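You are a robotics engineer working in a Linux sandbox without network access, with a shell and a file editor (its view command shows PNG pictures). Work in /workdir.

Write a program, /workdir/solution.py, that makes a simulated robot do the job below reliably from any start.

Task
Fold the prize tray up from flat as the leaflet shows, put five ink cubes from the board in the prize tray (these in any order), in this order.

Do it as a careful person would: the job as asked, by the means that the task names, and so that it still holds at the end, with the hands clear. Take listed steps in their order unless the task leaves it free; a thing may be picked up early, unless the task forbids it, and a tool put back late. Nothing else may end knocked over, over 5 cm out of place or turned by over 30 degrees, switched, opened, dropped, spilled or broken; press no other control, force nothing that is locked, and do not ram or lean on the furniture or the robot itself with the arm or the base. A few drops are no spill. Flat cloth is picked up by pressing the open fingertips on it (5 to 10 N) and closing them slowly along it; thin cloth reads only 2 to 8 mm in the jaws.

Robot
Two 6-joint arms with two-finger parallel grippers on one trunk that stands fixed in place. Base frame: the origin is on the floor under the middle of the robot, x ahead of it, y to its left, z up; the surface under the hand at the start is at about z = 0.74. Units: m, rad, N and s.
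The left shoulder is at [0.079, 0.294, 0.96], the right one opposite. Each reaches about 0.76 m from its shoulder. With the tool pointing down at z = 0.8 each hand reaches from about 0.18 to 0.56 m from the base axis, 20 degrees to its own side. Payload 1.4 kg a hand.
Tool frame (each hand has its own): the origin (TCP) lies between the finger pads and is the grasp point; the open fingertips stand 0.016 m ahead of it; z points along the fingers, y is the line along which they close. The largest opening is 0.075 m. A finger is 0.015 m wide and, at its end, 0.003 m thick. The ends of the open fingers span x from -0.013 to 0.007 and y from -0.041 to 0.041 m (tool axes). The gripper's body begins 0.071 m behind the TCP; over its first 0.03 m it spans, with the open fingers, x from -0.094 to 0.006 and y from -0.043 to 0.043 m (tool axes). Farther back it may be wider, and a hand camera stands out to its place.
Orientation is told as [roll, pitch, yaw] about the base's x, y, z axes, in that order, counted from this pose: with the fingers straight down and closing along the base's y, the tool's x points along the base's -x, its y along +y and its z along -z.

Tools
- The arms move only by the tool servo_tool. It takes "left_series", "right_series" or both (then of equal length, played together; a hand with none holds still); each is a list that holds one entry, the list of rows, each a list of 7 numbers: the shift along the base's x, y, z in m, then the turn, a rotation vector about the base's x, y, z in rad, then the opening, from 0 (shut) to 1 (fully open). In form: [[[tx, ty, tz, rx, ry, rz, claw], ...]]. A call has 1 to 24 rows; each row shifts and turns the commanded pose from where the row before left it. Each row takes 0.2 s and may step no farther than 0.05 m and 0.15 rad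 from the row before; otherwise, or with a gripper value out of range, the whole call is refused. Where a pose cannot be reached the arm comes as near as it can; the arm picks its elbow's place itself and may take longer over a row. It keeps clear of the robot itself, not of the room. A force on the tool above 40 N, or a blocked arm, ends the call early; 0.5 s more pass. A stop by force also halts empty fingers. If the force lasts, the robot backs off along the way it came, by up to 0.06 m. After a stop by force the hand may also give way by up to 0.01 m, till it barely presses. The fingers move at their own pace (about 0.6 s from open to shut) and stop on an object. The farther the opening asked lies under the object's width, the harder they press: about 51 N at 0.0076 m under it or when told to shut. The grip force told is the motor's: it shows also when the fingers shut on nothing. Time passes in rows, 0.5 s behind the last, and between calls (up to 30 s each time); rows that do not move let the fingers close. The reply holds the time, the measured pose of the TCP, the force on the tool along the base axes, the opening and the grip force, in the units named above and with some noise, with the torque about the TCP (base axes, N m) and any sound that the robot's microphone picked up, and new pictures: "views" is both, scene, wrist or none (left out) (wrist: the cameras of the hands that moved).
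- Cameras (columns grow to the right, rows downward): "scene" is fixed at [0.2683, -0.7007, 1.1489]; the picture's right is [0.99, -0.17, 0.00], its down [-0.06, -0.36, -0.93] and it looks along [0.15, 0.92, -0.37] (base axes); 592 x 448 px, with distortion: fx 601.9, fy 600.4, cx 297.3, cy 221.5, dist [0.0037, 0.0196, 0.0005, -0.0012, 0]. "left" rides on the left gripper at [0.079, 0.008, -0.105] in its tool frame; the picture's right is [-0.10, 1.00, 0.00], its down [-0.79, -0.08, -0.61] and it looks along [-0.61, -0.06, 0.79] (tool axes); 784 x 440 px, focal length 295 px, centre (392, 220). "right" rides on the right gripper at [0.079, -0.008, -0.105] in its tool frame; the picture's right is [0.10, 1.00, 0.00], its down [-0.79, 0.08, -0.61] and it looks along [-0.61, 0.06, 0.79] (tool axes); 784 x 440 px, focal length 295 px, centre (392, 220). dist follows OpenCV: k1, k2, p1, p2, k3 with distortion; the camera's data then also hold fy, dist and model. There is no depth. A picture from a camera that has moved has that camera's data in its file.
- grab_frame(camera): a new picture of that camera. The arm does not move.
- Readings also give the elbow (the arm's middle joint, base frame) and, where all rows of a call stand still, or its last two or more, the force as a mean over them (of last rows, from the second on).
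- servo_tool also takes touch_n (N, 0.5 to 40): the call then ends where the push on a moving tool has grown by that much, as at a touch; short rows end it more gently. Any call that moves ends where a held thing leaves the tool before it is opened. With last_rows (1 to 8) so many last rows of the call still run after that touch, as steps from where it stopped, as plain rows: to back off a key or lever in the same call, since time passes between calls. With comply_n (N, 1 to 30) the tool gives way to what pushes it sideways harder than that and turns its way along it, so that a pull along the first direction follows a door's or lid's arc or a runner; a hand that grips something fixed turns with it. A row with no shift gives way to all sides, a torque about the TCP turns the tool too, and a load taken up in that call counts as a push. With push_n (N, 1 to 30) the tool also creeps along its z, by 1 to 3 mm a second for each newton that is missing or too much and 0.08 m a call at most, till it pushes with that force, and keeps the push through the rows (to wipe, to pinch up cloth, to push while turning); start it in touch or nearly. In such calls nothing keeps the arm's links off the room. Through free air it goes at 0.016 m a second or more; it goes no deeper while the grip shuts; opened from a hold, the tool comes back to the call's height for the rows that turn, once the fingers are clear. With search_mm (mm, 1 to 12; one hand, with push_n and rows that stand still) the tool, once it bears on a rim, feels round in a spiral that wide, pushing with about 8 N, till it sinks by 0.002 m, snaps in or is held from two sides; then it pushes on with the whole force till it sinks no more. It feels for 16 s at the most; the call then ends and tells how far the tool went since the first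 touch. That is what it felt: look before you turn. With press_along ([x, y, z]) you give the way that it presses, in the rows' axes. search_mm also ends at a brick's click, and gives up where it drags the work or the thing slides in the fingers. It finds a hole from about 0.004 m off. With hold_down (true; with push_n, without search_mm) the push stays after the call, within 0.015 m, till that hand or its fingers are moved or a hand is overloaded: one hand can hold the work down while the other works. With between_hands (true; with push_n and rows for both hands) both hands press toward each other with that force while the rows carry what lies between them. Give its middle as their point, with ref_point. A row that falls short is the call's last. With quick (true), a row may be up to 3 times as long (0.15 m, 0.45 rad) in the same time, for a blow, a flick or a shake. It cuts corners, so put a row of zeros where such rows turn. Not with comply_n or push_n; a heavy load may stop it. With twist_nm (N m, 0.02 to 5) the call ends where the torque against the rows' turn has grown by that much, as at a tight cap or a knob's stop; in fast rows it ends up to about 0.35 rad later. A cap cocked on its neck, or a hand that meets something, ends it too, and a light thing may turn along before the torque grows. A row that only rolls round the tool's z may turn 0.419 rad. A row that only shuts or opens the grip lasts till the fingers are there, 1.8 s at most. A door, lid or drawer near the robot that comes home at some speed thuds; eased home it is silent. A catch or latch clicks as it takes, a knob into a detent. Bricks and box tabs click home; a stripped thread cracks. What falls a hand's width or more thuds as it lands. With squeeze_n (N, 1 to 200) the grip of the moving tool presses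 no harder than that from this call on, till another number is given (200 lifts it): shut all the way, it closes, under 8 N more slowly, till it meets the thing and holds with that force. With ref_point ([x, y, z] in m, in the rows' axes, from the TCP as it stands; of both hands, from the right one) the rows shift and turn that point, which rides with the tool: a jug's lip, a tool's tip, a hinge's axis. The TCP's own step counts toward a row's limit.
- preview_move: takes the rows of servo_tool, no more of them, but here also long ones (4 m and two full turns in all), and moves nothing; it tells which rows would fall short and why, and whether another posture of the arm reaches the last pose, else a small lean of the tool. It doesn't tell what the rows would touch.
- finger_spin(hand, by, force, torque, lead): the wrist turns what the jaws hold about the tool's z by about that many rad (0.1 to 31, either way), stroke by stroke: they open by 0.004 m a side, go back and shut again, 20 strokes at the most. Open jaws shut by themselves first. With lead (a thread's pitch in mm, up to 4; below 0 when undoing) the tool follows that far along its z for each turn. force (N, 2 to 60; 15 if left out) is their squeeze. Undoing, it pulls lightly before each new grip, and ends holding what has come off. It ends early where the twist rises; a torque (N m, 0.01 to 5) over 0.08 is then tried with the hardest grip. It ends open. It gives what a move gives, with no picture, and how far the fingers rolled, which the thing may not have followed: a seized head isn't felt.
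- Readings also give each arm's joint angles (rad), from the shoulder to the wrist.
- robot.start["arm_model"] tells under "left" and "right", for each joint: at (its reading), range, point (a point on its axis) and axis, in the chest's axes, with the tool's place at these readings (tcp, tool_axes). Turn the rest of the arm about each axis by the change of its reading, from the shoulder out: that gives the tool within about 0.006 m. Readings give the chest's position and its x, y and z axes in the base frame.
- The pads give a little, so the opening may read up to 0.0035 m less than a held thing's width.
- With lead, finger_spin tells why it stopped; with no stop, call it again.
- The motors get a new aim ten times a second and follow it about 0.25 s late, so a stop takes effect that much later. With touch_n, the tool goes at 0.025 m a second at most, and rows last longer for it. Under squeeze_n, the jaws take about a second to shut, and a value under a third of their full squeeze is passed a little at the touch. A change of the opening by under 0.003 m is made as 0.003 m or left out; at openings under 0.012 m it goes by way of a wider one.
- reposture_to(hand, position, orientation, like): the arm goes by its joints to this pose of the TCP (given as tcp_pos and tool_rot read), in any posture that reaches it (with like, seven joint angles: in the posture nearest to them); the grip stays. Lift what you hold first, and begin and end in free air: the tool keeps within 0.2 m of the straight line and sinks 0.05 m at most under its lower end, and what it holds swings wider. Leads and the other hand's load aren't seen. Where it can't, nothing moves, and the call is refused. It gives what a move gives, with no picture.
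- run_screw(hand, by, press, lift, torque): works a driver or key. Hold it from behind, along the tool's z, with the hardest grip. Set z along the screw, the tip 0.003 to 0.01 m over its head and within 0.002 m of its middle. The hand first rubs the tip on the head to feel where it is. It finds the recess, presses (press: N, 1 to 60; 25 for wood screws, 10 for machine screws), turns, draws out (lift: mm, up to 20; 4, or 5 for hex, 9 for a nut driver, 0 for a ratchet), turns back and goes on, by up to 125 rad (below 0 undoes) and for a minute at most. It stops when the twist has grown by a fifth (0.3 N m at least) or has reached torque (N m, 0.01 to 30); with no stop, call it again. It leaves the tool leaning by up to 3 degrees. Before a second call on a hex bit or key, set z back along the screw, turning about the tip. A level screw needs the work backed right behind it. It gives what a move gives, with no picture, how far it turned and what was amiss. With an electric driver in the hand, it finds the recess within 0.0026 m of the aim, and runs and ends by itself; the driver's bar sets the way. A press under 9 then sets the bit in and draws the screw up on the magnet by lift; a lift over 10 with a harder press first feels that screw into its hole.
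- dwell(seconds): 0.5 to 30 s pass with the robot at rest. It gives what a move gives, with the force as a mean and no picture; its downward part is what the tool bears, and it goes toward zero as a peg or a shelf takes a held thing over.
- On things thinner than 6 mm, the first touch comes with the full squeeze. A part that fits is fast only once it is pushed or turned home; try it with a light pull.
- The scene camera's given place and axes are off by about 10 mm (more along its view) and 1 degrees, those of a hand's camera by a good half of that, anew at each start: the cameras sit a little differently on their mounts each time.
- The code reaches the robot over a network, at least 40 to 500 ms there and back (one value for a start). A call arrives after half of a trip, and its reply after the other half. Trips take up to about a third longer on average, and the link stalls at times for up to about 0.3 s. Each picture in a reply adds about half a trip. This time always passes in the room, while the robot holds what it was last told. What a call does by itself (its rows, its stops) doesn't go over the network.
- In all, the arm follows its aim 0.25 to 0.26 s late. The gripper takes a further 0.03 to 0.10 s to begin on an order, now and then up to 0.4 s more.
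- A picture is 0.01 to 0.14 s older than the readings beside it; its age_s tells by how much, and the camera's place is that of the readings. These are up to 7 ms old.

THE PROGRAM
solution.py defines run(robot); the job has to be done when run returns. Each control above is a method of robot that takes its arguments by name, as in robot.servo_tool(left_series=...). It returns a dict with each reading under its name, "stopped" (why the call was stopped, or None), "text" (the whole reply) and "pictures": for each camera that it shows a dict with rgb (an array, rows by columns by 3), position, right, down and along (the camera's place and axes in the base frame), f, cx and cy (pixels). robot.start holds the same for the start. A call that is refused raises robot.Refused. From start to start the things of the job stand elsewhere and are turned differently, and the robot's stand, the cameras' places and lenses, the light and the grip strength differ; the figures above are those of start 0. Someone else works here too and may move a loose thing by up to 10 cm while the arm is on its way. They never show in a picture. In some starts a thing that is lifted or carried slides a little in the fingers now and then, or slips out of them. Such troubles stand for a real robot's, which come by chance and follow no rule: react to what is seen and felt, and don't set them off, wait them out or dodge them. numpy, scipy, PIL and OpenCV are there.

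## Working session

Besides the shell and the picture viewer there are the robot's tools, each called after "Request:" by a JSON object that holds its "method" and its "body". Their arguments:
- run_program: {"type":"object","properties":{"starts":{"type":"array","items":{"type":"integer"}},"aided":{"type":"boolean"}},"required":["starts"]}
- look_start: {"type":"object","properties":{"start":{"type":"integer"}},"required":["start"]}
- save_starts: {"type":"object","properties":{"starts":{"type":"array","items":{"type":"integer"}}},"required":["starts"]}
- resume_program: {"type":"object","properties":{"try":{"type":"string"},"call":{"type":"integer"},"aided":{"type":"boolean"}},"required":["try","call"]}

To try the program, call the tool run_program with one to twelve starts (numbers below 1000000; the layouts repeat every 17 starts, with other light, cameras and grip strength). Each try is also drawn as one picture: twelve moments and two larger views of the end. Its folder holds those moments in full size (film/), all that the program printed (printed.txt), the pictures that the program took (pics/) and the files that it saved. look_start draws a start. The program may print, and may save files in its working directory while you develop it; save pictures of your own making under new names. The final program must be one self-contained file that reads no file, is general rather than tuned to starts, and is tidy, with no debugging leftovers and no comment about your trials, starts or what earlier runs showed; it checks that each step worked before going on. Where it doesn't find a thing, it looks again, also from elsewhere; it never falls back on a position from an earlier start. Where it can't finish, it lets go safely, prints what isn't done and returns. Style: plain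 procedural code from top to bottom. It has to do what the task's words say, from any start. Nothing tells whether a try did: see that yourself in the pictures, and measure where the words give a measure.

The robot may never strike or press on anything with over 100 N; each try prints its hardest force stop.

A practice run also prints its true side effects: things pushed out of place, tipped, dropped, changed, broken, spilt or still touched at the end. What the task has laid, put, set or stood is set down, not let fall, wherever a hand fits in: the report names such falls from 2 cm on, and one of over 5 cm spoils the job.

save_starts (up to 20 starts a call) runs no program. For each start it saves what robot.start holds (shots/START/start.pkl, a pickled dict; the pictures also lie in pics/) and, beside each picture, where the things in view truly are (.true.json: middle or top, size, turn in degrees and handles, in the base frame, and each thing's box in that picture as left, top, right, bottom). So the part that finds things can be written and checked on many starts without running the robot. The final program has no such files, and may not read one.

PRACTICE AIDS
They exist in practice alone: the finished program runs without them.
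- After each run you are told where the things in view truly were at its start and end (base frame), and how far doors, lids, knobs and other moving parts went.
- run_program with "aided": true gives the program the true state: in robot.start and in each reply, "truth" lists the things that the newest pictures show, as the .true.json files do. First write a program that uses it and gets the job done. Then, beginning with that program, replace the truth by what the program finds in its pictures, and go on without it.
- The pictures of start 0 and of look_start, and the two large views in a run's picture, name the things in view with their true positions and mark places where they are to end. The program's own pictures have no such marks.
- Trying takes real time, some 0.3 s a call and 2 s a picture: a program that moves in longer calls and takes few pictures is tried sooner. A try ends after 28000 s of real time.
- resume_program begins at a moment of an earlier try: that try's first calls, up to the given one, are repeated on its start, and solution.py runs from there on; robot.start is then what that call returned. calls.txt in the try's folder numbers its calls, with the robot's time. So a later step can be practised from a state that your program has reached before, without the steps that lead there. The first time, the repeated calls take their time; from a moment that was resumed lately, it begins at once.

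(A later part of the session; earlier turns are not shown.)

```bash
cd /workdir && cat e_cubes.py f_run.py dev.py; cat cr.sh h.sh res.sh mk.sh ed.py; ls runs | tail -30
```

```text
# ---------------------------------------------------------------- the ink cubes
# A cube is a frame on the table: 'c' is the middle of its top face.

SLOTS = [np.array([x, y, CARD + CUBE_HEIGHT]) for y in (0.048, 0, -0.048) for x in (-0.024, 0.024)]
GRIP_DEPTH, CARRY_HEIGHT = 0.013, 0.075


def fit_label(view, c, T):
    """Refine a cube's pose on the edges of its label; None if they don't show."""
    corners = np.array([[1, 1, 0], [-1, 1, 0], [-1, -1, 0], [1, -1, 0], [1, 1, 0]]) * LABEL / 2
    points, directions = points_along(corners[::-1], 0.002, 0.002)
    image = view['rgb'].min(2)

    def label(x):
        return seen_from(view, c + x[:3], about(UP, x[3]) @ T)

    x = np.zeros(4)
    for reach in (4, 2, 2):
        pixels, across = normals(label(x), points, directions)
        edges, rise = find_edges(image, pixels, across, reach)
        good = (rise > 0.08 * sample(image, edges + across)) & (sample(view['clear'], edges) > 0.99)
        x, misfits, _ = solve(lambda x: 3 * ((project(label(x), points) - edges) * across).sum(1)[good],
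                              x, np.zeros(4), np.array([0.02, 0.02, 0.007, 0.2]), 1.5)
    return dict(c=c + x[:3], T=about(UP, x[3]) @ T) if np.sum(np.abs(misfits) < 2.5) > 0.55 * len(points) else None


def search_cubes(view, centre, reach):
    """The cubes that show around a place, by their coloured square labels in white rims."""
    cell = 0.001
    steps = np.arange(-reach, reach, cell)
    grid = plane(centre[0] + steps, centre[1] + steps, centre[2])
    pixels = project(view, grid)
    rgb = sample(view['rgb'], pixels) + 10
    red, green, blue = np.moveaxis(rgb, 2, 0)
    colour = (1 - rgb.min(2) / rgb.max(2)) * (sample(view['clear'], pixels) > 0.99)
    teal = (red < 0.75 * green) & (np.abs(blue - green) < 0.25 * green)
    offsets = plane(np.arange(-23, 24) * cell, np.arange(-23, 24) * cell, 0.0)
    yaws, scores = np.arange(-45, 45, 7.5), []
    for yaw in yaws:
        sides = []
        for k in range(4):
            out, along = np.moveaxis((offsets @ yawed(yaw + 90 * k))[..., :2], 2, 0)
            inner, rim = (np.maximum(0, 1 - np.abs(out - at) / 0.0013) * (np.abs(along) < 0.011) for at in (LABEL / 2 - 0.002, LABEL / 2 + 0.0017))
            sides.append(cv2.filter2D(colour * ~teal, -1, inner / inner.sum()) - cv2.filter2D(colour, -1, rim / rim.sum()))
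        scores.append(np.min(sides, 0))
    score, cubes = np.max(scores, 0), []
    for i, j in np.argwhere((score > 0.07) & (score == cv2.dilate(score, np.ones((31, 31), np.uint8)))):
        cube = fit_label(view, grid[i, j], yawed(yaws[np.argmax([layer[i, j] for layer in scores])]))
        if cube: cube['score'] = score[i, j]  # DEV
        cubes += [cube] if cube else []
    return cubes


def add_new(cubes, seen):
    for cube in seen:
        if all(np.linalg.norm((cube['c'] - other['c'])[:2]) > 0.027 for other in cubes):
            cubes.append(cube)


def lies_in(tray, point):
    """Whether a point that is given in the tray's frame lies between its walls."""
    return (np.abs(point[:2]) < BOX[0]).all()


def take_turn(hands, hand):
    """Get the other hand out of the way."""
    for other in hands:
        if other is not hand and not other['parked']:
            park(other)


def cubes_in_tray(hands, tray):
    """Look into the tray from several stands. Gives the cubes in it, in its frame."""
    hand = hands[int(tray['c'][1] < 0.08)]
    take_turn(hands, hand)
    hand['frame'], cubes = tray, []
    for x, y in ((0.06, 0), (0.04, 0.05), (0.08, -0.05)):
        go_near(hand, tray['T'].T @ [x, y, 0.12], tray['T'].T @ DOWN, OPEN, squeeze_n=200)
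        view = track(hand, tray)
        if not view:
            find_again(hand, tray)
            continue
        add_new(cubes, [cube for cube in search_cubes(view, SLOTS[0] * UP, 0.1) if lies_in(tray, cube['c'])])
        say('inside', DEV['track'], [(cube['c'] * 1000).round().tolist() for cube in cubes])  # DEV
        if len(cubes) == CUBES:
            break
    return cubes


def find_cubes(hands, tray, wanted):
    """Look the table over, stand by stand, until the wanted number of cubes outside the tray is known."""
    cubes = []
    stands = ((0.4, 0.14, 0), (0.5, 0.2, 12), (0.49, 0.04, 12), (0.31, 0.18, -15), (0.33, 0.03, -15), (0.42, 0.3, 0), (0.54, 0.12, 25))
    for hand, (x, y, pitch) in itertools.product(hands[::-1], stands):
        take_turn(hands, hand)
        hand['frame'] = TABLE
        go_near(hand, np.array([x, y * hand['sign'], 0.14]), leaning(X, pitch) @ DOWN, OPEN, height=0.12, squeeze_n=200)
        seen = search_cubes(take_view(hand), np.r_[pose(hand)[0][:2] + [0.02, 0], BOARD + CUBE_HEIGHT], 0.18)
        add_new(cubes, [cube for cube in seen if not lies_in(tray, (TABLE['c'] + cube['c'] - tray['c']) @ tray['T'])])
        say(DEV['n'], 'cubes', [np.r_[cube['c'] * 1000, 100 * cube['score']].round().tolist() for cube in cubes])  # DEV
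        if len(cubes) >= wanted:
            break
    return cubes


def ease(hand, frame, top, direction, lean):
    """How well a hand reaches a cube whose top is at a place, looking and leaning in a direction; below zero if not at all."""
    hand['frame'], R = frame, leaning(direction, lean) @ facing(direction)
    spare = margin(hand, top - GRIP_DEPTH * UP, R)
    if spare > 0:
        spare = min(spare, margin(hand, np.r_[top[:2], CARRY_HEIGHT], R))
    nearest = min((frame['c'] + frame['T'] @ (top + R @ point))[0] for point in (hand['mount']['eye'], [-0.094, 0, -0.1]))
    return min(spare - 0.06, 0.35) - 4 * max(0, 0.2 - nearest)


def plan_transfer(hands, tray, cubes, slot):
    """The easiest way to bring one of the cubes to a slot, or None."""
    plans = []
    for hand, lean in itertools.product(hands, (0, 12, 22, 30)):
        picks = []
        for cube, k in itertools.product(cubes, range(4)):
            direction = yawed(90 * k) @ cube['T'][:, 0]
            fingers = [cube['c'] + s * 0.03 * np.cross(UP, direction) for s in (-1, 1)]
            crowded = any(np.linalg.norm(other['c'] - finger) < 0.029 for other in cubes if other is not cube for finger in fingers)
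            picks.append((ease(hand, TABLE, cube['c'], direction, lean) - 0.2 * crowded, cube, direction))
        pick = max(picks, key=lambda option: option[0], default=(-1,))
        if pick[0] > 0:
            put = max((ease(hand, tray, slot, yawed(yaw + skew) @ X, lean) - 0.002 * abs(skew), yaw + skew)
                      for yaw in range(0, 360, 90) for skew in (0, -18, 18))
            plans.append(dict(ease=min(pick[0], put[0]) * (1 - lean / 60), hand=hand, lean=lean, cube=pick[1], to_pick=pick[2],
                              slot=slot, to_put=yawed(put[1]) @ X))
    return max((plan for plan in plans if plan['ease'] > 0), key=lambda plan: plan['ease'], default=None)


def plan_transfers(hands, tray, loose, inside):
    """Share the loose cubes out among the free slots, from the left, as far as the hands reach."""
    plans = []
    for slot in sorted(SLOTS, key=lambda slot: -slot @ tray['T'][1]):
        if len(inside) + len(plans) < CUBES and all(np.abs(slot - cube['c'])[:2].max() > 0.038 for cube in inside):
            plan = plan_transfer(hands, tray, [cube for cube in loose if all(cube is not plan['cube'] for plan in plans)], slot)
            plans += [plan] if plan else []
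    return plans


def holds_cube(hand):
    return 'taken from' in hand and 0.026 < hand['width'] < 0.038 and hand['grip'] > 8


def pick_up(hand, cube, direction, lean):
    """Look at a cube from close by, grip it and lift it. False if it isn't there or isn't held."""
    hand['frame'] = TABLE
    for _ in range(3):
        R = leaning(direction, lean) @ facing(direction)
        travel(hand, cube['c'] + 0.045 * UP, R, 0.056, views='wrist', squeeze_n=200)
        seen = search_cubes(take_view(hand), cube['c'], 0.045)
        if not seen:
            return False
        before = cube['c']
        cube.update(min(seen, key=lambda other: np.linalg.norm(other['c'] - before)))
        direction = max((yawed(90 * k) @ cube['T'][:, 0] for k in range(4)), key=lambda axis: axis @ direction)
        say(DEV['n'], 'cube', cube['c'] * 1000, before * 1000, cube['score'])  # DEV
        if np.linalg.norm((cube['c'] - before)[:2]) < 0.015:
            break
    R, grip = leaning(direction, lean) @ facing(direction), cube['c'] - GRIP_DEPTH * UP
    hand['taken from'] = cube['c'], R
    if place(hand, cube['c'] + 0.012 * UP, R) and place(hand, grip, R, step=0.012, tag='at cube') and pose(hand)[0][2] < grip[2] + 0.005:
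        glide(hand, [(None, None, 0.0), (), ()], squeeze_n=35, tag='gripped')
    if not holds_cube(hand):
        glide(hand, [(None, None, 0.056), (), ()], squeeze_n=200)
    return glide(hand, [(np.r_[pose(hand)[0][:2], CARRY_HEIGHT], R)], mode='free', step=0.02, tag='lifted') and holds_cube(hand)


def set_down(hand, top, R):
    """Lower the held cube until it stands with its top at a place, and let it go. False if it meets something on the way."""
    grip = top - GRIP_DEPTH * UP
    if not (place(hand, grip + 0.045 * UP, R) and place(hand, grip + 0.006 * UP, R, step=0.012, tag='low')):
        return False
    stands = pose(hand)[0][2] < grip[2] + 0.014
    if stands:
        glide(hand, [(grip, None, None, -4 * UP), ()], step=0.005, tag='down')
        glide(hand, [(*pose(hand), None, -1 * UP), ()])
        glide(hand, [(None, None, 0.042), (), ()], tag='opened')
    glide(hand, [(np.r_[pose(hand)[0][:2], CARRY_HEIGHT], R, None, 0 * UP)], step=0.015, tag='risen')
    return stands


def put_in(hand, tray, slot, direction, lean):
    """Carry the held cube over a slot, make sure of the tray's place and set the cube down there."""
    hand['frame'], R = tray, leaning(direction, lean) @ facing(direction)
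    for _ in range(4):
        if ease(hand, tray, slot, direction, lean) < -0.04:
            break
        travel(hand, np.r_[slot[:2], CARRY_HEIGHT], R, height=CARRY_HEIGHT, views='wrist', tag='over')
        if not holds_cube(hand):
            break
        view = track(hand, tray)
        say('tray', DEV['track'])  # DEV
        if not view:
            find_again(hand, tray)
        elif view['moved'] < 0.012 and set_down(hand, slot, R):
            return True
    return False


def bring_nearer(hands, tray):
    """Slide the tray toward where both hands reach into it, as far as the table is free."""
    way = np.linspace(tray['c'], [0.37, 0.1, TABLE['c'][2]], 9)
    clear = room_at(tray, way[:, None] + np.c_[BOX, np.zeros(4)] @ tray['T'].T).min(1) > 0.005
    take_turn(hands, hands[0])
    hands[0]['frame'] = tray
    carry(hands[0], tray, way[np.flatnonzero(np.r_[True, clear[1:]])[-1]], 0)


def put_back(hand):
    """Return a cube that is still held to where it was taken from."""
    hand['frame'] = TABLE
    for _ in range(3):
        if holds_cube(hand):
            top, R = hand['taken from']
            travel(hand, np.r_[top[:2], CARRY_HEIGHT], R, height=CARRY_HEIGHT)
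            set_down(hand, top, R)


def move_cube(hands, tray, plan):
    """Bring a cube to its slot. False if that went amiss."""
    hand, cube, lean = plan['hand'], plan['cube'], plan['lean']
    say('plan', hand['name'], plan['ease'], lean, cube['c'], heading(plan['to_pick']), plan['slot'], heading(tray['T'] @ plan['to_put']))  # DEV
    take_turn(hands, hand)
    done = pick_up(hand, cube, plan['to_pick'], lean) and put_in(hand, tray, plan['slot'], plan['to_put'], lean)
    put_back(hand)
    return done


def fill_tray(hands, tray):
    for attempt in range(6):
        inside = cubes_in_tray(hands, tray)
        if len(inside) >= CUBES:
            return
        loose = find_cubes(hands, tray, CUBES - len(inside))
        plans = plan_transfers(hands, tray, loose, inside)
        if len(plans) < min(len(loose), CUBES - len(inside)) and attempt % 2 == 0:
            bring_nearer(hands, tray)
            continue
        for plan in plans:
            if not move_cube(hands, tray, plan):
                break
    raise ValueError('only %d ink cubes are seen in the tray' % len(inside))
# ---------------------------------------------------------------- the job

def clear_hands(hands):
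    """Set a held cube down, let go of everything else and move both hands out of the way."""
    for hand, release in zip(hands, (withdraw, release_floor)):
        for step in (put_back, release, park):
            try:
                if not hand['parked']:
                    step(hand)
            except (ValueError, hand['robot'].Refused) as trouble:
                print('The %s hand has trouble getting clear: %s.' % (hand['name'], trouble))
                crash()  # DEV


def persist(hands, step, *arguments):
    """Try a step several times, with the hands taken away in between; each step goes on from what it then sees."""
    for tries_left in range(5, -1, -1):
        try:
            return step(*arguments)
        except (ValueError, hands[0]['robot'].Refused) as trouble:
            crash()  # DEV
            if not tries_left:
                raise
            print('Trying again, as %s.' % trouble)
            clear_hands(hands)


def run(robot):
    hands = left, right = make_hand(robot, 'left'), make_hand(robot, 'right')
    undone = 'The tray is not folded and the ink cubes are not in it'
    try:
        tray = persist(hands, survey, left, right)
        save_state('cal', left, right, tray)  # DEV
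        persist(hands, raise_long_walls, left, tray)
        save_state('walls', left, right, tray)  # DEV
        first = left_end(tray)
        for end in (first, -first):
            persist(hands, fold_end, left, right, tray, end)
            save_state('end%d' % (1 + (end != first)), left, right, tray)  # DEV
        undone = 'The tray is folded, but not all of the ink cubes are in it'
        DEV['cubes'] = True  # DEV
        persist(hands, fill_tray, hands, tray)
        print('The tray is folded and latched, and the five ink cubes are in it.')
        say('DONE', DEV['n'])  # DEV
    except (ValueError, robot.Refused) as trouble:
        print('%s: %s.' % (undone, trouble))
    clear_hands(hands)
import pickle, os, time
DEV = dict(n=0, truth=[], known={}, tray=None, t0=time.time(), pics=0)
def say(*a):
    open('out.txt', 'a').write(' '.join(str(np.round(x, 3)) if isinstance(x, (np.ndarray, float, np.floating)) else str(x) for x in a) + '\n')
def tr():
    T = {t['name']: t for t in DEV['truth']}
    s = ''
    if 'prize tray' in T: s += '%d,%d,%d ' % (*[round(1000 * v) for v in T['prize tray']['centre'][:2]], T['prize tray']['yaw']) + ('t%s ' % T['prize tray']['tilt'] if T['prize tray']['tilt'] else '')
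    for k, t in sorted(DEV['known'].items()):
        if 'now' in t and abs(t['now']) > 2.5: s += ''.join(w[0] for w in k.split()[2:]) + (':%.0f ' if k in T else ':(%.0f) ') % t['now']
    if DEV.get('cubes'): s = s.split(' ')[0] + ' ' + ' '.join('%d,%d,%d' % (*[round(1000 * v) for v in t['centre'][:2]], 1000 * t['centre'][2] - 730) + ('t%s' % t['tilt'] if t['tilt'] else '') for t in DEV['truth'] if t['name'] == 'ink cube')
    return s
def log(hand, reply, tag, at, qgoal):
    DEV['n'] += 1
    if 'truth' in reply: DEV['truth'] = reply['truth']; DEV['known'].update({t['name']: t for t in reply['truth']})
    if qgoal is None: return
    p, R = pose(hand, at); g, Rg = true_chain(hand, qgoal)[:2]; g = g + Rg @ at
    f = lambda v: ','.join('%.0f' % x for x in v)
    extra = [l for l in reply['text'].split('\n') if 'out of reach' in l or 'heard' in l]
    if tag or extra or reply['stopped']:
        say(DEV['n'], tag, hand['name'][0], 'at', f(p * 1000), 'e', f((p - g) * 1000), 'F', f(hand['frame']['T'].T @ reply[hand['name'] + '_wrist_force']), 'w%.1f' % (hand['width'] * 1000), 'H%.0f' % reply['right_wrist_force'][2] if hand['name'] == 'left' else '', ('STOP ' + reply['stopped'][:70]) if reply['stopped'] else '', *[e[:200] for e in extra], '|', tr())
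def plain(t): return {k: v for k, v in t.items() if k not in ('robot', 'reply', 'frame')} if isinstance(t, dict) else t
def keep(hand, view):
    os.makedirs('k', exist_ok=True)
    cv2.imwrite('k/%04d.jpg' % DEV['n'], hand['reply']['pictures'][hand['name']]['rgb'][..., ::-1], [cv2.IMWRITE_JPEG_QUALITY, 97, cv2.IMWRITE_JPEG_SAMPLING_FACTOR, cv2.IMWRITE_JPEG_SAMPLING_FACTOR_444])
    pickle.dump(dict(hand=plain(hand), frame={k: v for k, v in hand['frame'].items() if k not in ('print', 'room')}, truth=hand['reply'].get('truth'), known=DEV['known'], focus=DEV.get('focus')), open('k/%04d.pkl' % DEV['n'], 'wb'))
def save_state(name, *things):
    pickle.dump((DEV['n'], DEV['known'], [plain(t) for t in things]), open(name + '.pkl', 'wb')); say('STATE', name, 'call', DEV['n'], 'real %d' % (time.time() - DEV['t0']), 'cpu %d' % time.process_time())
def resume(robot, path, n=None):
    DEV['n'], DEV['known'], (L, R, tray) = pickle.load(open(path, 'rb'))
    DEV['n'] = n or DEV['n']
    DEV['truth'] = robot.start.get('truth', []); DEV['known'].update({t['name']: t for t in DEV['truth']})
    tray.setdefault('clicks', {-1: 0, 1: 0})
    for h in (L, R):
        h.update(robot=robot, frame=tray, parked=False); take_readings(h, robot.start); h['reply'] = dict(robot.start, pictures={})
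        if n: forget_command(h)
    return L, R, tray
def crash():
    import traceback
    say('CRASH', traceback.format_exc()[-900:])
cv2.setNumThreads(1)
AIDED = False
def compare(tray, ends):
    K = DEV['known']
    if 'prize tray' not in K: return say(DEV['n'], '==', seen_text(tray))
    f = 1 if yawed(K['prize tray']['yaw'] - 90)[:, 1] @ tray['T'][:, 1] > 0 else -1
    a = lambda n: K.get('prize tray ' + n, {}).get('now', 0.0)
    S, N = {-f: 'back', f: 'front'}, {-f: 'left', f: 'right'}
    true = dict(wall={s: a(S[s] + ' wall') for s in S}, ear={(s, e): a('%s %s ear' % (N[e], S[s])) for s in S for e in N},
                end={e: (a(N[e] + ' outer wall'), a(N[e] + ' wall top') + a(N[e] + ' inner wall')) for e in N})
    bad = [abs(true['wall'][s] - tray['wall'][s]) for s in S] + [abs(true['ear'][s, e] - tray['ear'][s, e]) for s in S for e in ends] + [abs(x - y) for e in ends for x, y in zip(true['end'][e], tray['end'][e])]
    say(DEV['n'], '==', tr(), *(['SEEN', seen_text(tray)] if max(bad) > 7 else []))
    if AIDED: tray.update(true)
def seen_text(tray):
    return 'w %d %d' % (tray['wall'][-1], tray['wall'][1]) + ''.join(' [%+d: e %d %d o %d c %d]' % (e, tray['ear'][-1, e], tray['ear'][1, e], *tray['end'][e]) for e in (-1, 1))
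#!/bin/bash
for s in "$@"; do echo "## $s"; awk '/ swept l at/ && !/ear swept/ {f=1} /STATE tuck/{if(f)print "TUCK"; f=0} f' runs/$s/out.txt | grep -E " swept l| near l| top [0-9]+ l| == |TUCK| raised 80| gripped l|LIFT" | sed -E 's/ l at -?[0-9]+,(-?[0-9]+),([0-9]+) e [-0-9,]+ F [-0-9]+,([-0-9]+),([-0-9]+) (w[0-9.]+) H[-0-9]+/ \5 F\4/; s/STOP stopped in row [0-9]+ \(left hand\): (.{12}).*\|/STOP \1 |/; s/\| [-0-9,]+ //; s/== [-0-9,]+ /=/; s/ ?[bf]w:[0-9()]+//g; s/ ?[lr][bf]e:[-0-9()]+//g; s/ ?[lr]..:\((8[5-9]|9[0-9])\)//g; s/[lr]iw:/i/g; s/[lr]ow:/o/g; s/[lr]wt:/t/g; s/SEEN w [0-9]+ [0-9]+ .*(o [1-9][0-9]* c [-0-9]+|o [0-9]+ c [1-9][0-9]+).*/S(\1)/; s/^[0-9]+ //; s/  +/ /g; s/LIFT.*rolled/L/' | head -${N:-30} | paste -sd';' | cut -c1-${W:-900}; done
#!/bin/bash
# h.sh [from] [to] [exclude]: newest run(s), compact, stale marked
cd /workdir; b=$(ls runs | sort | tail -1); awk -v a=${1:-0} -v b=${2:-99999} '$1 ~ /^[0-9]+$/ {n=$1} n>=a && n<=b' runs/${R:-$b}/out.txt | grep -v "ear down\| up \| start \|^$ ${3:+\|$3}" | sed -E 's/STOP stopped in row ([0-9]+) \((left|right) hand\): (.{22}).*\|/STOP\1 \3 |/; s/ l at [0-9,-]+ / /; s/\(([0-9-]+)\)/\1?/g; s/ ([lr])be:(89|90)\?? [lr]fe:(89|90)\?? [lr]iw:9[0-9]\?? [lr]ow:(89|90)\?? [lr]wt:8[3-9]\??/ \1OK/; s/ H(1[5-9]|2[0-2]) / /; s/\| [0-9]+,[0-9-]+,[0-9-]+/|/; s/ [a-z]+:-[0-9]+\??//g; s/ [bf]w:[0-9]+\?//g; s/  +/ /g' | cut -c1-${W:-150}
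#!/bin/bash
# res.sh pattern [width] : grep the newest batch
cd /workdir; b=$(ls runs | sort | tail -1 | cut -d_ -f1); for d in $(ls -d runs/${b}_* | sort -t t -k3 -n); do echo "## $d"; grep -E "$1" $d/out.txt | cut -c1-${2:-170} | tail -${3:-200}; done
#!/bin/bash
cd /workdir; for f in a_base.py b_arm.py c_see.py d_fold.py e_cubes.py f_run.py dev.py "$@"; do cat $f; echo; echo; done > solution.py; python3 -m py_compile solution.py
import re
def load(f):
    global s,fn; fn=f; s=open(f).read()
def sub(name,new):
    global s
    m=re.search(r'^def %s\(.*?(?=^\n\n(def |# |[A-Z_]+ =)|\Z)'%name,s,re.S|re.M)
    assert m,name
    s=s[:m.start()]+new.lstrip('\n')+s[m.end():]
    s=re.sub(r'\n{4,}','\n\n\n',s)
def rep(a,b):
    global s
    assert s.count(a)==1,(s.count(a),a)
    s=s.replace(a,b)
def save(): open(fn,'w').write(s)
055_start7
056_start3
057_start1
057_start11
057_start14
057_start15
057_start3
057_start6
058_start14
059_start14
060_start13
060_start3
061_start17
061_start19
061_start21
061_start22
061_start24
061_start28
061_start31
061_start32
062_start34
062_start35
062_start38
062_start40
062_start41
062_start42
062_start44
062_start45
062_start46
062_start50
```

```bash
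cd /workdir && N=40 W=1800 ./cr.sh 062_start34 062_start35 062_start38 062_start40 062_start41 062_start42 062_start44 062_start45 062_start46 062_start50
```

```text
## 062_start34
swept w0.0 F-1 i107 o15 t13 ;= i(54) o(15) S(o 2 c 58);near w36.2 F20 i70 ;top 1 w18.2 F21 i82 t6 ;top 9 w15.8 F23 i80 t38 ;top 15 w5.7 F21 i62 t47 ;= i(54) t(28) ;gripped w1.3 F1 i55 t28 ;raised 80 w1.3 F-2 t1 i13 o82 t14 ;= i35 o(56) t(22) S(o 30 c 74);TUCK
## 062_start35
swept w0.0 F2 i22 o48 ;= i(22) o(48) S(o 20 c 26);swept w0.0 F3 i22 o54 t3 ;= i(22) o(54) S(o 24 c 26);swept w0.0 F3 i22 o52 ;= i(22) o(52) S(o 24 c 28);swept w0.0 F3 i22 o49 ;= i(22) o(49) S(o 26 c 24);TUCK;swept w0.0 F0 i92 o89 t87 i111 o10 t12 ;= i92 o89 t87 i(57) o(10) S(o 88 c 188);near w34.0 F24 i92 o89 t87 i69 t4 ;top 1 w21.6 F22 i92 o89 t87 i86 t8 ;top 9 w20.0 F22 i92 o89 t87 i79 t46 ;top 15 w2.4 F20 i92 o89 t87 i87 t19 ;= i92 o89 t87 i(57) t(21) ;gripped w1.2 F-1 i92 o89 t87 i57 t21 ;raised 80 w1.2 F-2 i92 o89 t87 i14 o82 t14 ;= i92 o89 t87 i36 o(54) t(22) S(o 88 c 188);TUCK
## 062_start38
swept w0.0 F2 i21 o55 ;= i(21) o(55) S(o 24 c 26);swept w0.0 F1 i22 o58 t3 ;= i21 o(58) S(o 26 c 26);TUCK
## 062_start40
swept w0.0 F-2 i106 o14 t13 ;= i(53) o(14) S(o 0 c 58);near w39.0 F19 i62 ;top 1 w20.6 F20 i78 t7 ;top 9 w15.2 F20 i78 t37 ;top 15 w3.5 F17 i75 t31 ;= i(53) t(26) ;gripped w1.3 F1 i54 t25 ;raised 80 w1.3 F-2 i13 o83 t14 ;= i36 o(55) t(22) S(o 36 c 66);TUCK
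## 062_start41
swept w0.0 F-2 i102 o13 t14 ;= i(51) o(13) S(o 0 c 54);near w30.0 F19 i71 t5 ;top 1 w20.4 F19 i85 t8 ;top 9 w18.9 F20 i73 t45 ;top 15 w6.7 F18 i47 t63 ;= i(51) t(36) ;gripped w1.5 F1 i54 t36 ;raised 80 w1.5 F-2 t1 i13 o80 t16 ;= i33 o(59) t(28) S(o 38 c 66);TUCK;swept w0.0 F-2 i93 o89 t86 i112 o10 t13 ;= i93 o89 t86 i(56) o(10) S(o 88 c 190);near w33.7 F22 i93 o89 t86 i68 t4 ;top 1 w21.1 F22 i93 o89 t86 i86 t6 ;top 9 w19.2 F23 i93 o89 t86 i75 t46 ;top 15 w15.2 F22 i93 o89 t86 i44 t82 ;= i93 o89 t86 i(55) t(40) ;gripped w1.5 F2 i93 o89 t86 i56 t41 ;raised 80 w1.5 F-3 i93 o89 t86 i12 o81 t17 ;= i93 o89 t86 i33 o(54) t(30) S(o 88 c 190);TUCK
## 062_start42
swept w0.0 F0 i22 o48 t3 ;= i(21) o(48) S(o 18 c 26);swept w0.0 F1 i21 o56 ;= i(21) o(56) S(o 22 c 28);swept w0.0 F-0 i21 o57 ;= i(21) o(57) S(o 26 c 24);TUCK;swept w0.0 F1 i21 o55 ;= i21 o(55) S(o 26 c 26);TUCK;swept w0.0 F-1 i107 o11 t13 i91 o89 t88 ;= i(54) o(11) i91 o89 t88 S(o 88 c 192);near w36.3 F21 i66 t3 i91 o89 t88 ;top 1 w20.7 F23 i87 t7 i91 o89 t88 ;top 9 w19.1 F22 i75 t44 i91 o89 t88 ;top 15 w9.0 F13 i38 t82 i91 o89 t88 ;= i(54) t(40) i91 o89 t88 S(o 88 c 192);gripped w1.2 F2 i56 t41 i91 o89 t88 ;raised 80 w1.2 F-2 t1 i10 o82 t17 i91 o89 t88 ;= i31 o(55) t(30) i91 o89 t88 S(o 88 c 192);= i(31) t(30) i91 o89 t88 S(o 88 c 192);gripped w1.2 F0 i33 o9 t30 i91 o89 t88 ;raised 80 w1.2 F-3 t1 i10 o82 t18 i91 o89 t88 ;= i29 o(54) t(30) i90 o89 t88 S(o 88 c 192);TUCK
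## 062_start44
swept w0.0 F-1 i101 o14 t13 ;= i(50) o(14) S(o 0 c 54);near w36.8 F21 i63 t3 ;top 1 w20.4 F19 i83 t8 ;top 9 w18.6 F20 i72 t43 ;top 15 w14.8 F23 i30 t92 ;= i(46) t(46) ;gripped w1.2 F2 i49 t48 ;raised 80 w1.2 F-1 i9 o80 t21 ;= i28 o(53) t(36) S(o 34 c 76);TUCK;swept w0.0 F-0 i93 o89 t86 i106 o15 t13 ;= i93 o89 t86 i(53) o(15) S(o 88 c 190);near w34.8 F21 i93 o89 t86 i66 t4 ;top 1 w19.8 F22 i93 o89 t86 i84 t7 ;top 9 w18.4 F21 i93 o89 t86 i74 t43 ;top 15 w3.6 F21 i93 o89 t86 i50 t61 ;= i93 o89 t86 i(52) t(41) ;gripped w1.2 F1 i93 o89 t86 i54 t42 ;raised 80 w1.2 F-3 i93 o89 t86 i10 o81 t19 ;= i93 o89 t86 i30 o(52) t(32) S(o 88 c 190);TUCK
## 062_start45
swept w0.0 F0 i30 o41 t3 ;= i(29) o(41) S(o 16 c 32);swept w0.0 F1 i29 o45 t3 ;= i(29) o(45) S(o 18 c 34);swept w0.0 F1 i29 o46 t3 ;= i(29) o(46) S(o 20 c 32);swept w0.0 F2 i29 o50 ;= i(29) o(50) S(o 22 c 32);swept w0.0 F-0 i29 o48 t3 ;= i(29) o(48) S(o 22 c 34);swept w0.0 F2 i29 o50 ;= i29 o(50) S(o 24 c 32);swept w0.0 F1 i29 o48 ;= i(28) o(28) ;= i28 o(28) ;TUCK
## 062_start46
swept w0.0 F-1 i109 o13 t13 ;= i(55) o(13) S(o 0 c 60);near w36.3 F18 i66 ;top 1 w18.1 F19 i84 t7 ;top 9 w15.7 F18 i77 t39 ;top 15 w14.0 F18 i60 t64 ;= i(55) t(32) ;gripped w1.3 F0 i57 t33 ;raised 80 w1.3 F-2 i9 o83 t18 ;= i31 o(54) t(26) S(o 32 c 72);TUCK
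## 062_start50
swept w0.0 F0 i24 o45 t4 ;= i(23) o(45) S(o 16 c 32);swept w0.0 F1 i23 o46 t3 ;= i(23) o(46) S(o 20 c 28);swept w0.0 F1 i23 o50 ;= i(23) o(50) S(o 20 c 32);swept w0.0 F0 i23 o50 t3 ;= i(23) o(50) S(o 22 c 30);swept w0.0 F-1 i22 o53 ;= i23 o(53) S(o 24 c 30);swept w0.0 F1 i23 o53 ;= i23 o(53) S(o 24 c 30);swept w0.0 F1 i23 o49 ;= i23 o(49) S(o 24 c 30);swept w0.0 F2 i23 o52 ;= i23 o(52) S(o 26 c 28);TUCK;swept w0.0 F-1 i22 o54 ;= i(23) o(54) S(o 22 c 30);swept w0.0 F3 i23 o51 ;= i(23) o(51) S(o 24 c 28);swept w0.0 F-2 i22 o52 ;= i(23) o(52) S(o 24 c 28);swept w0.0 F1 i23 o49 ;= i(23) o(49) S(o 24 c 28);swept w0.0 F1 i23 o53 ;= i23 o(53) S(o 24 c 30);swept w0.0 F-0 i22 o55 ;= i23 o(55) S(o 24 c 32);swept w0.0 F3 i23 o54 ;= i23 o(54) S(o 24 c 32);swept w0.0 F2 i23 o51 ;= i23 o(51) S(o 24 c 32);swept w0.0 F0 i22 o53 ;= i23 o(53) S(o 24 c 32);swept w0.0 F-1 i22 o53 ;= i23 o(53) S(o 26 c 30);TUCK
```

```bash
cd /workdir && grep -n "STATE" runs/062_start42/out.txt runs/062_start45/out.txt | cut -c1-120; awk '/STATE end2/{f=1} f' runs/062_start42/out.txt | cut -c1-220 | head -90
```

```text
runs/062_start42/out.txt:16:STATE cal call 19 real 52 cpu 4
runs/062_start42/out.txt:79:STATE walls call 282 real 575 cpu 36
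runs/062_start42/out.txt:82:STATE held1_289 call 289 real 591 cpu 36
runs/062_start42/out.txt:120:STATE tuck1_399 call 399 real 870 cpu 44
runs/062_start42/out.txt:140:STATE tuck1_431 call 431 real 934 cpu 46
runs/062_start42/out.txt:177:STATE tuck1_491 call 491 real 1066 cpu 49
runs/062_start42/out.txt:198:STATE end1 call 519 real 1122 cpu 50
runs/062_start42/out.txt:207:STATE held-1_534 call 534 real 1162 cpu 52
runs/062_start42/out.txt:257:STATE tuck-1_672 call 672 real 1545 cpu 62
runs/062_start42/out.txt:299:STATE end2 call 718 real 1694 cpu 66
runs/062_start45/out.txt:16:STATE cal call 19 real 53 cpu 5
runs/062_start45/out.txt:83:STATE walls call 298 real 605 cpu 37
runs/062_start45/out.txt:86:STATE held1_304 call 304 real 619 cpu 37
runs/062_start45/out.txt:144:STATE held1_426 call 426 real 931 cpu 46
runs/062_start45/out.txt:146:STATE tuck1_429 call 429 real 938 cpu 46
runs/062_start45/out.txt:163:STATE tuck1_452 call 452 real 987 cpu 47
runs/062_start45/out.txt:180:STATE tuck1_475 call 475 real 1031 cpu 48
runs/062_start45/out.txt:197:STATE tuck1_498 call 498 real 1073 cpu 48
runs/062_start45/out.txt:214:STATE tuck1_521 call 521 real 1115 cpu 49
runs/062_start45/out.txt:244:STATE held1_560 call 560 real 1175 cpu 51
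runs/062_start45/out.txt:246:STATE tuck1_563 call 563 real 1184 cpu 51
runs/062_start45/out.txt:263:STATE tuck1_586 call 586 real 1239 cpu 52
runs/062_start45/out.txt:280:STATE tuck1_609 call 609 real 1287 cpu 53
runs/062_start45/out.txt:297:STATE tuck1_632 call 632 real 1336 cpu 54
runs/062_start45/out.txt:314:STATE tuck1_655 call 655 real 1388 cpu 54
runs/062_start45/out.txt:344:STATE held1_694 call 694 real 1464 cpu 56
runs/062_start45/out.txt:346:STATE tuck1_697 call 697 real 1471 cpu 56
runs/062_start45/out.txt:363:STATE tuck1_720 call 720 real 1513 cpu 57
runs/062_start45/out.txt:380:STATE tuck1_743 call 743 real 1554 cpu 58
runs/062_start45/out.txt:397:STATE tuck1_766 call 766 real 1600 cpu 59
runs/062_start45/out.txt:414:STATE tuck1_789 call 789 real 1645 cpu 60
runs/062_start45/out.txt:444:STATE held1_828 call 828 real 1723 cpu 61
runs/062_start45/out.txt:456:STATE tuck1_844 call 844 real 1763 cpu 62
runs/062_start45/out.txt:471:STATE tuck1_862 call 862 real 1803 cpu 63
runs/062_start45/out.txt:485:STATE tuck1_879 call 879 real 1838 cpu 64
runs/062_start45/out.txt:497:STATE tuck1_894 call 894 real 1872 cpu 65
runs/062_start45/out.txt:508:STATE tuck1_909 call 909 real 1899 cpu 66
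runs/062_start45/out.txt:532:STATE held1_940 call 940 real 1954 cpu 67
runs/062_start45/out.txt:534:STATE tuck1_943 call 943 real 1960 cpu 68
runs/062_start45/out.txt:545:STATE tuck1_958 call 958 real 1988 cpu 68
runs/062_start45/out.txt:556:STATE tuck1_973 call 973 real 2016 cpu 69
runs/062_start45/out.txt:566:STATE tuck1_987 call 987 real 2044 cpu 70
runs/062_start45/out.txt:577:STATE tuck1_1002 call 1002 real 2075 cpu 70
STATE end2 call 718 real 1694 cpu 66
inside 0.71 [-65.   0.] 0.0 []
inside 0.67 [65. -1.] 0.0 []
inside 0.76 [-64.   2.] 0.0 []
723 cubes [[333.0, -70.0, 33.0, 53.0], [391.0, -164.0, 30.0, 56.0], [410.0, -90.0, 32.0, 32.0], [478.0, -147.0, 30.0, 26.0]]
724 cubes [[333.0, -70.0, 33.0, 53.0], [391.0, -164.0, 30.0, 56.0], [410.0, -90.0, 32.0, 32.0], [478.0, -147.0, 30.0, 26.0]]
725 cubes [[333.0, -70.0, 33.0, 53.0], [391.0, -164.0, 30.0, 56.0], [410.0, -90.0, 32.0, 32.0], [478.0, -147.0, 30.0, 26.0]]
726 cubes [[333.0, -70.0, 33.0, 53.0], [391.0, -164.0, 30.0, 56.0], [410.0, -90.0, 32.0, 32.0], [478.0, -147.0, 30.0, 26.0], [314.0, -146.0, 33.0, 58.0]]
plan left 0.28 12 [ 0.333 -0.07   0.033] -11.407 [0.024 0.048 0.022] -1.382
728 cube [334.995 -68.703  30.776] [333.433 -70.466  32.947] 0.521
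731 at cube l at 336,-71,21 e 1,-2,3 F 2,-4,1 w55.8 H0  | 376,145,-92 378,-171,30 465,-155,30 301,-150,30 398,-96,30 321,-75,30
732 at cube l at 335,-69,17 e -0,-1,-1 F -1,4,2 w55.8 H1  | 376,145,-92 378,-171,30 465,-155,30 301,-150,30 398,-96,30 321,-75,30
733 gripped l at 335,-68,15 e -0,1,-3 F 1,-2,2 w32.0 H1  | 376,145,-92 378,-171,30 465,-155,30 301,-150,30 398,-96,30 321,-74,30
734 lifted l at 336,-68,75 e 1,-0,-0 F 3,-4,-2 w32.0 H1  | 376,145,-92 321,-75,89 465,-155,30 301,-150,30 398,-96,30 378,-171,30
735 over l at 23,49,77 e -1,1,2 F -3,-3,-1 w32.0 H1  | 376,145,-92 292,137,91 465,-155,30 301,-150,30 398,-96,30 378,-171,30
tray 0.64 [ 66. -72.] 0.0
736 over l at 25,48,74 e 1,0,-1 F -1,-2,-1 w32.0 H2  | 376,145,-92 367,202,88t1 465,-155,30 301,-150,30 398,-96,30 378,-171,30
tray 0.67 [-66.  69.] 0.0
737 over l at 22,47,77 e -2,-1,2 F -1,-4,-0 w32.0 H1  | 376,145,-92 298,137,91 465,-155,30 301,-150,30 398,-96,30 378,-171,30
tray 0.64 [ 65. -69.] 0.0
738 over l at 27,52,74 e 3,4,-1 F -0,4,0 w32.0 H1  | 376,145,-92 364,203,89 465,-155,30 301,-150,30 398,-96,30 378,-171,30
tray 0.64 [-65.  70.] 0.0
742 low l at 333,-69,22 e -2,-1,-1 F 2,-3,1 w32.0 H0  | 376,145,-92 320,-76,37t1 465,-155,30 301,-150,30 398,-96,30 378,-171,30
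743 low l at 335,-64,22 e -0,5,-2 F -1,2,-2 w32.0 H0  | 376,145,-92 320,-71,36t1 465,-155,30 301,-150,30 398,-96,30 378,-171,30
744 down l at 335,-64,15 e 0,5,-3 F 2,-1,7 w32.0 H1  | 376,145,-92 321,-71,30t1 465,-155,30 301,-150,30 398,-96,30 378,-171,30
746 opened l at 336,-62,14 e 1,3,-1 F -0,-1,2 w41.7 H0  | 376,145,-92 321,-71,30 465,-155,30 301,-150,30 398,-96,30 378,-171,30
747 risen l at 338,-59,71 e 2,3,-4 F -1,1,-2 w41.7 H1  | 376,145,-92 321,-68,30 465,-155,30 301,-150,30 398,-96,30 378,-171,30
inside 0.73 [1. 1.] 0.0 []
inside 0.65 [64. -1.] 0.0 []
inside 0.78 [-65.   2.] 0.0 []
752 cubes [[333.0, -63.0, 33.0, 56.0], [391.0, -164.0, 30.0, 57.0], [410.0, -89.0, 32.0, 35.0], [478.0, -146.0, 29.0, 26.0]]
753 cubes [[333.0, -63.0, 33.0, 56.0], [391.0, -164.0, 30.0, 57.0], [410.0, -89.0, 32.0, 35.0], [478.0, -146.0, 29.0, 26.0]]
754 cubes [[333.0, -63.0, 33.0, 56.0], [391.0, -164.0, 30.0, 57.0], [410.0, -89.0, 32.0, 35.0], [478.0, -146.0, 29.0, 26.0]]
755 cubes [[333.0, -63.0, 33.0, 56.0], [391.0, -164.0, 30.0, 57.0], [410.0, -89.0, 32.0, 35.0], [478.0, -146.0, 29.0, 26.0], [314.0, -147.0, 33.0, 60.0]]
plan left 0.28 12 [ 0.333 -0.063  0.033] -12.769 [0.024 0.048 0.022] -1.382
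757 cube [334.533 -61.06   31.031] [332.577 -62.819  33.012] 0.521
760 at cube l at 335,-60,18 e 1,1,0 F -2,2,2 w55.8 H0  | 376,145,-92 321,-68,30 465,-155,30 301,-150,30 398,-96,30 378,-171,30
761 gripped l at 335,-60,16 e 0,1,-2 F 0,-1,2 w32.0 H0  | 376,145,-92 321,-67,30 465,-155,30 301,-150,30 398,-96,30 378,-171,30
762 lifted l at 337,-59,74 e 2,1,-1 F -2,3,-3 w32.0 H1  | 376,145,-92 323,-67,87 465,-155,30 301,-150,30 398,-96,30 378,-171,30
763 over l at 23,49,77 e -1,1,2 F -2,-3,-1 w32.0 H1  | 376,145,-92 292,137,91 465,-155,30 301,-150,30 398,-96,30 378,-171,30
tray 0.62 [ 65. -72.] 0.0
764 over l at 25,49,74 e 1,1,-1 F 1,3,1 w32.0 H0  | 376,145,-92 367,201,88 465,-155,30 301,-150,30 398,-96,30 378,-171,30
tray 0.66 [-65.  70.] 0.0
765 over l at 22,45,77 e -2,-3,2 F -2,-4,-0 w32.0 H0  | 376,145,-92 299,137,91t1 465,-155,30 301,-150,30 398,-96,30 378,-171,30
tray 0.62 [ 65. -69.] -1.0
766 over l at 25,50,74 e 1,2,-1 F 1,5,0 w32.0 H1  | 376,145,-92 366,203,88t1 465,-155,30 301,-150,30 398,-96,30 378,-171,30
tray 0.60 [-66.  68.] 1.0
769 low l at 332,-60,23 e -2,1,-1 F 0,0,2 w32.0 H1  | 376,145,-92 320,-66,37t1 465,-155,30 301,-150,30 398,-96,30 378,-171,30
770 low l at 336,-59,22 e 2,2,-2 F 2,-2,-1 w32.0 H0  | 376,145,-92 322,-66,36 465,-155,30 301,-150,30 398,-96,30 378,-171,30
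771 down l at 335,-57,16 e 0,4,-2 F -0,-1,6 w32.0 H1  | 376,145,-92 321,-64,30t1 465,-155,30 301,-150,30 398,-96,30 378,-171,30
773 opened l at 336,-56,14 e 1,1,-1 F -0,-0,2 w41.7 H1  | 376,145,-92 321,-65,30 465,-155,30 301,-150,30 398,-96,30 378,-171,30
774 risen l at 337,-55,72 e 1,2,-3 F -1,1,-3 w41.7 H-0  | 376,145,-92 321,-65,30 465,-155,30 301,-150,30 398,-96,30 378,-171,30
inside 0.74 [1. 1.] 0.0 []
inside 0.65 [64. -1.] 0.0 []
inside 0.75 [-64.   2.] 0.0 []
779 cubes [[334.0, -60.0, 33.0, 54.0], [392.0, -164.0, 30.0, 57.0], [410.0, -90.0, 32.0, 33.0], [478.0, -146.0, 29.0, 27.0]]
780 cubes [[334.0, -60.0, 33.0, 54.0], [392.0, -164.0, 30.0, 57.0], [410.0, -90.0, 32.0, 33.0], [478.0, -146.0, 29.0, 27.0]]
781 cubes [[334.0, -60.0, 33.0, 54.0], [392.0, -164.0, 30.0, 57.0], [410.0, -90.0, 32.0, 33.0], [478.0, -146.0, 29.0, 27.0]]
782 cubes [[334.0, -60.0, 33.0, 54.0], [392.0, -164.0, 30.0, 57.0], [410.0, -90.0, 32.0, 33.0], [478.0, -146.0, 29.0, 27.0], [313.0, -147.0, 33.0, 58.0]]
plan left 0.28 12 [ 0.334 -0.06   0.033] -12.875 [0.024 0.048 0.022] -1.382
784 cube [334.961 -57.568  30.436] [333.538 -59.776  33.111] 0.525
787 at cube l at 335,-58,18 e -0,-1,1 F 1,0,2 w56.2 H-0  | 376,145,-92 321,-65,30 465,-155,30 301,-150,30 398,-96,30 378,-171,30
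788 gripped l at 334,-58,16 e -1,-0,-2 F 1,0,1 w32.0 H-0  | 376,145,-92 322,-64,30 465,-155,30 301,-150,30 398,-96,30 378,-171,30
789 lifted l at 335,-57,76 e 1,1,1 F -0,-1,-3 w32.0 H1  | 376,145,-92 322,-64,90 465,-155,30 301,-150,30 398,-96,30 378,-171,30
790 over l at 23,50,76 e -1,2,1 F -4,-5,-1 w32.0 H1  | 376,145,-92 291,138,90 465,-155,30 301,-150,30 398,-96,30 378,-171,30
tray 0.63 [ 65. -72.] 0.0
791 over l at 23,48,74 e -1,0,-1 F 1,4,-1 w32.0 H1  | 376,145,-92 368,201,88 465,-155,30 301,-150,30 398,-96,30 378,-171,30
tray 0.67 [-66.  69.] 0.0
792 over l at 23,48,75 e -1,-0,0 F -1,-2,-0 w32.0 H0  | 376,145,-92 297,138,89 465,-155,30 301,-150,30 398,-96,30 378,-171,30
tray 0.63 [ 64. -68.] -1.0
793 over l at 24,49,74 e 0,1,-1 F 1,5,-0 w32.0 H0  | 376,145,-92 367,201,88t1 465,-155,30 301,-150,30 398,-96,30 378,-171,30
tray 0.64 [-65.  67.] 1.0
797 low l at 335,-60,26 e 0,-2,3 F 3,-3,1 w31.6 H0  | 376,145,-92 323,-66,38t1 465,-155,30 301,-150,30 398,-96,30 378,-171,30
798 low l at 337,-56,22 e 2,2,-1 F -4,3,2 w31.6 H-0  | 376,145,-92 322,-63,34 465,-155,30 301,-150,30 398,-96,30 378,-171,30
799 down l at 336,-54,18 e 1,3,0 F 3,-2,8 w31.6 H-0  | 376,145,-92 322,-62,30 465,-155,30 301,-150,30 398,-96,30 378,-171,30
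801 opened l at 336,-51,16 e -0,3,-1 F 2,-3,-1 w41.7 H1  | 376,145,-92 322,-61,30 465,-155,30 301,-150,30 398,-96,30 378,-171,30
802 risen l at 336,-49,72 e 0,2,-3 F -1,1,-2 w41.7 H0  | 376,145,-92 322,-59,30 465,-155,30 301,-150,30 398,-96,30 378,-171,30
inside 0.72 [1. 2.] 0.0 []
inside 0.66 [64. -1.] 0.0 []
inside 0.75 [-65.   1.] 0.0 []
807 cubes [[334.0, -54.0, 33.0, 55.0], [391.0, -164.0, 30.0, 57.0], [410.0, -89.0, 32.0, 34.0], [478.0, -146.0, 29.0, 28.0]]
808 cubes [[334.0, -54.0, 33.0, 55.0], [391.0, -164.0, 30.0, 57.0], [410.0, -89.0, 32.0, 34.0], [478.0, -146.0, 29.0, 28.0]]
809 cubes [[334.0, -54.0, 33.0, 55.0], [391.0, -164.0, 30.0, 57.0], [410.0, -89.0, 32.0, 34.0], [478.0, -146.0, 29.0, 28.0]]
810 cubes [[334.0, -54.0, 33.0, 55.0], [391.0, -164.0, 30.0, 57.0], [410.0, -89.0, 32.0, 34.0], [478.0, -146.0, 29.0, 28.0], [313.0, -146.0, 33.0, 56.0]]
plan left 0.3 0 [ 0.334 -0.054  0.033] -103.632 [0.024 0.048 0.022] -1.382
812 cube [336.535 -52.095  30.656] [333.753 -54.068  33.337] 0.583
815 at cube l at 338,-51,20 e 2,1,2 F -1,1,2 w55.8 H1  | 376,145,-92 322,-59,30 465,-155,30 301,-150,30 398,-96,30 378,-171,30
816 at cube l at 336,-52,15 e -1,-0,-2 F -0,2,3 w55.8 H1  | 376,145,-92 322,-59,30 465,-155,30 301,-150,30 398,-96,30 378,-171,30
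817 gripped l at 334,-52,13 e -3,1,-5 F -1,1,1 w32.0 H2  | 376,145,-92 320,-58,30 465,-155,30 301,-150,30 398,-96,30 378,-171,30
818 lifted l at 337,-50,75 e 3,2,-0 F 3,-5,-1 w32.0 H0  | 376,145,-92 321,-58,91 465,-155,30 301,-150,30 398,-96,30 378,-171,30
```

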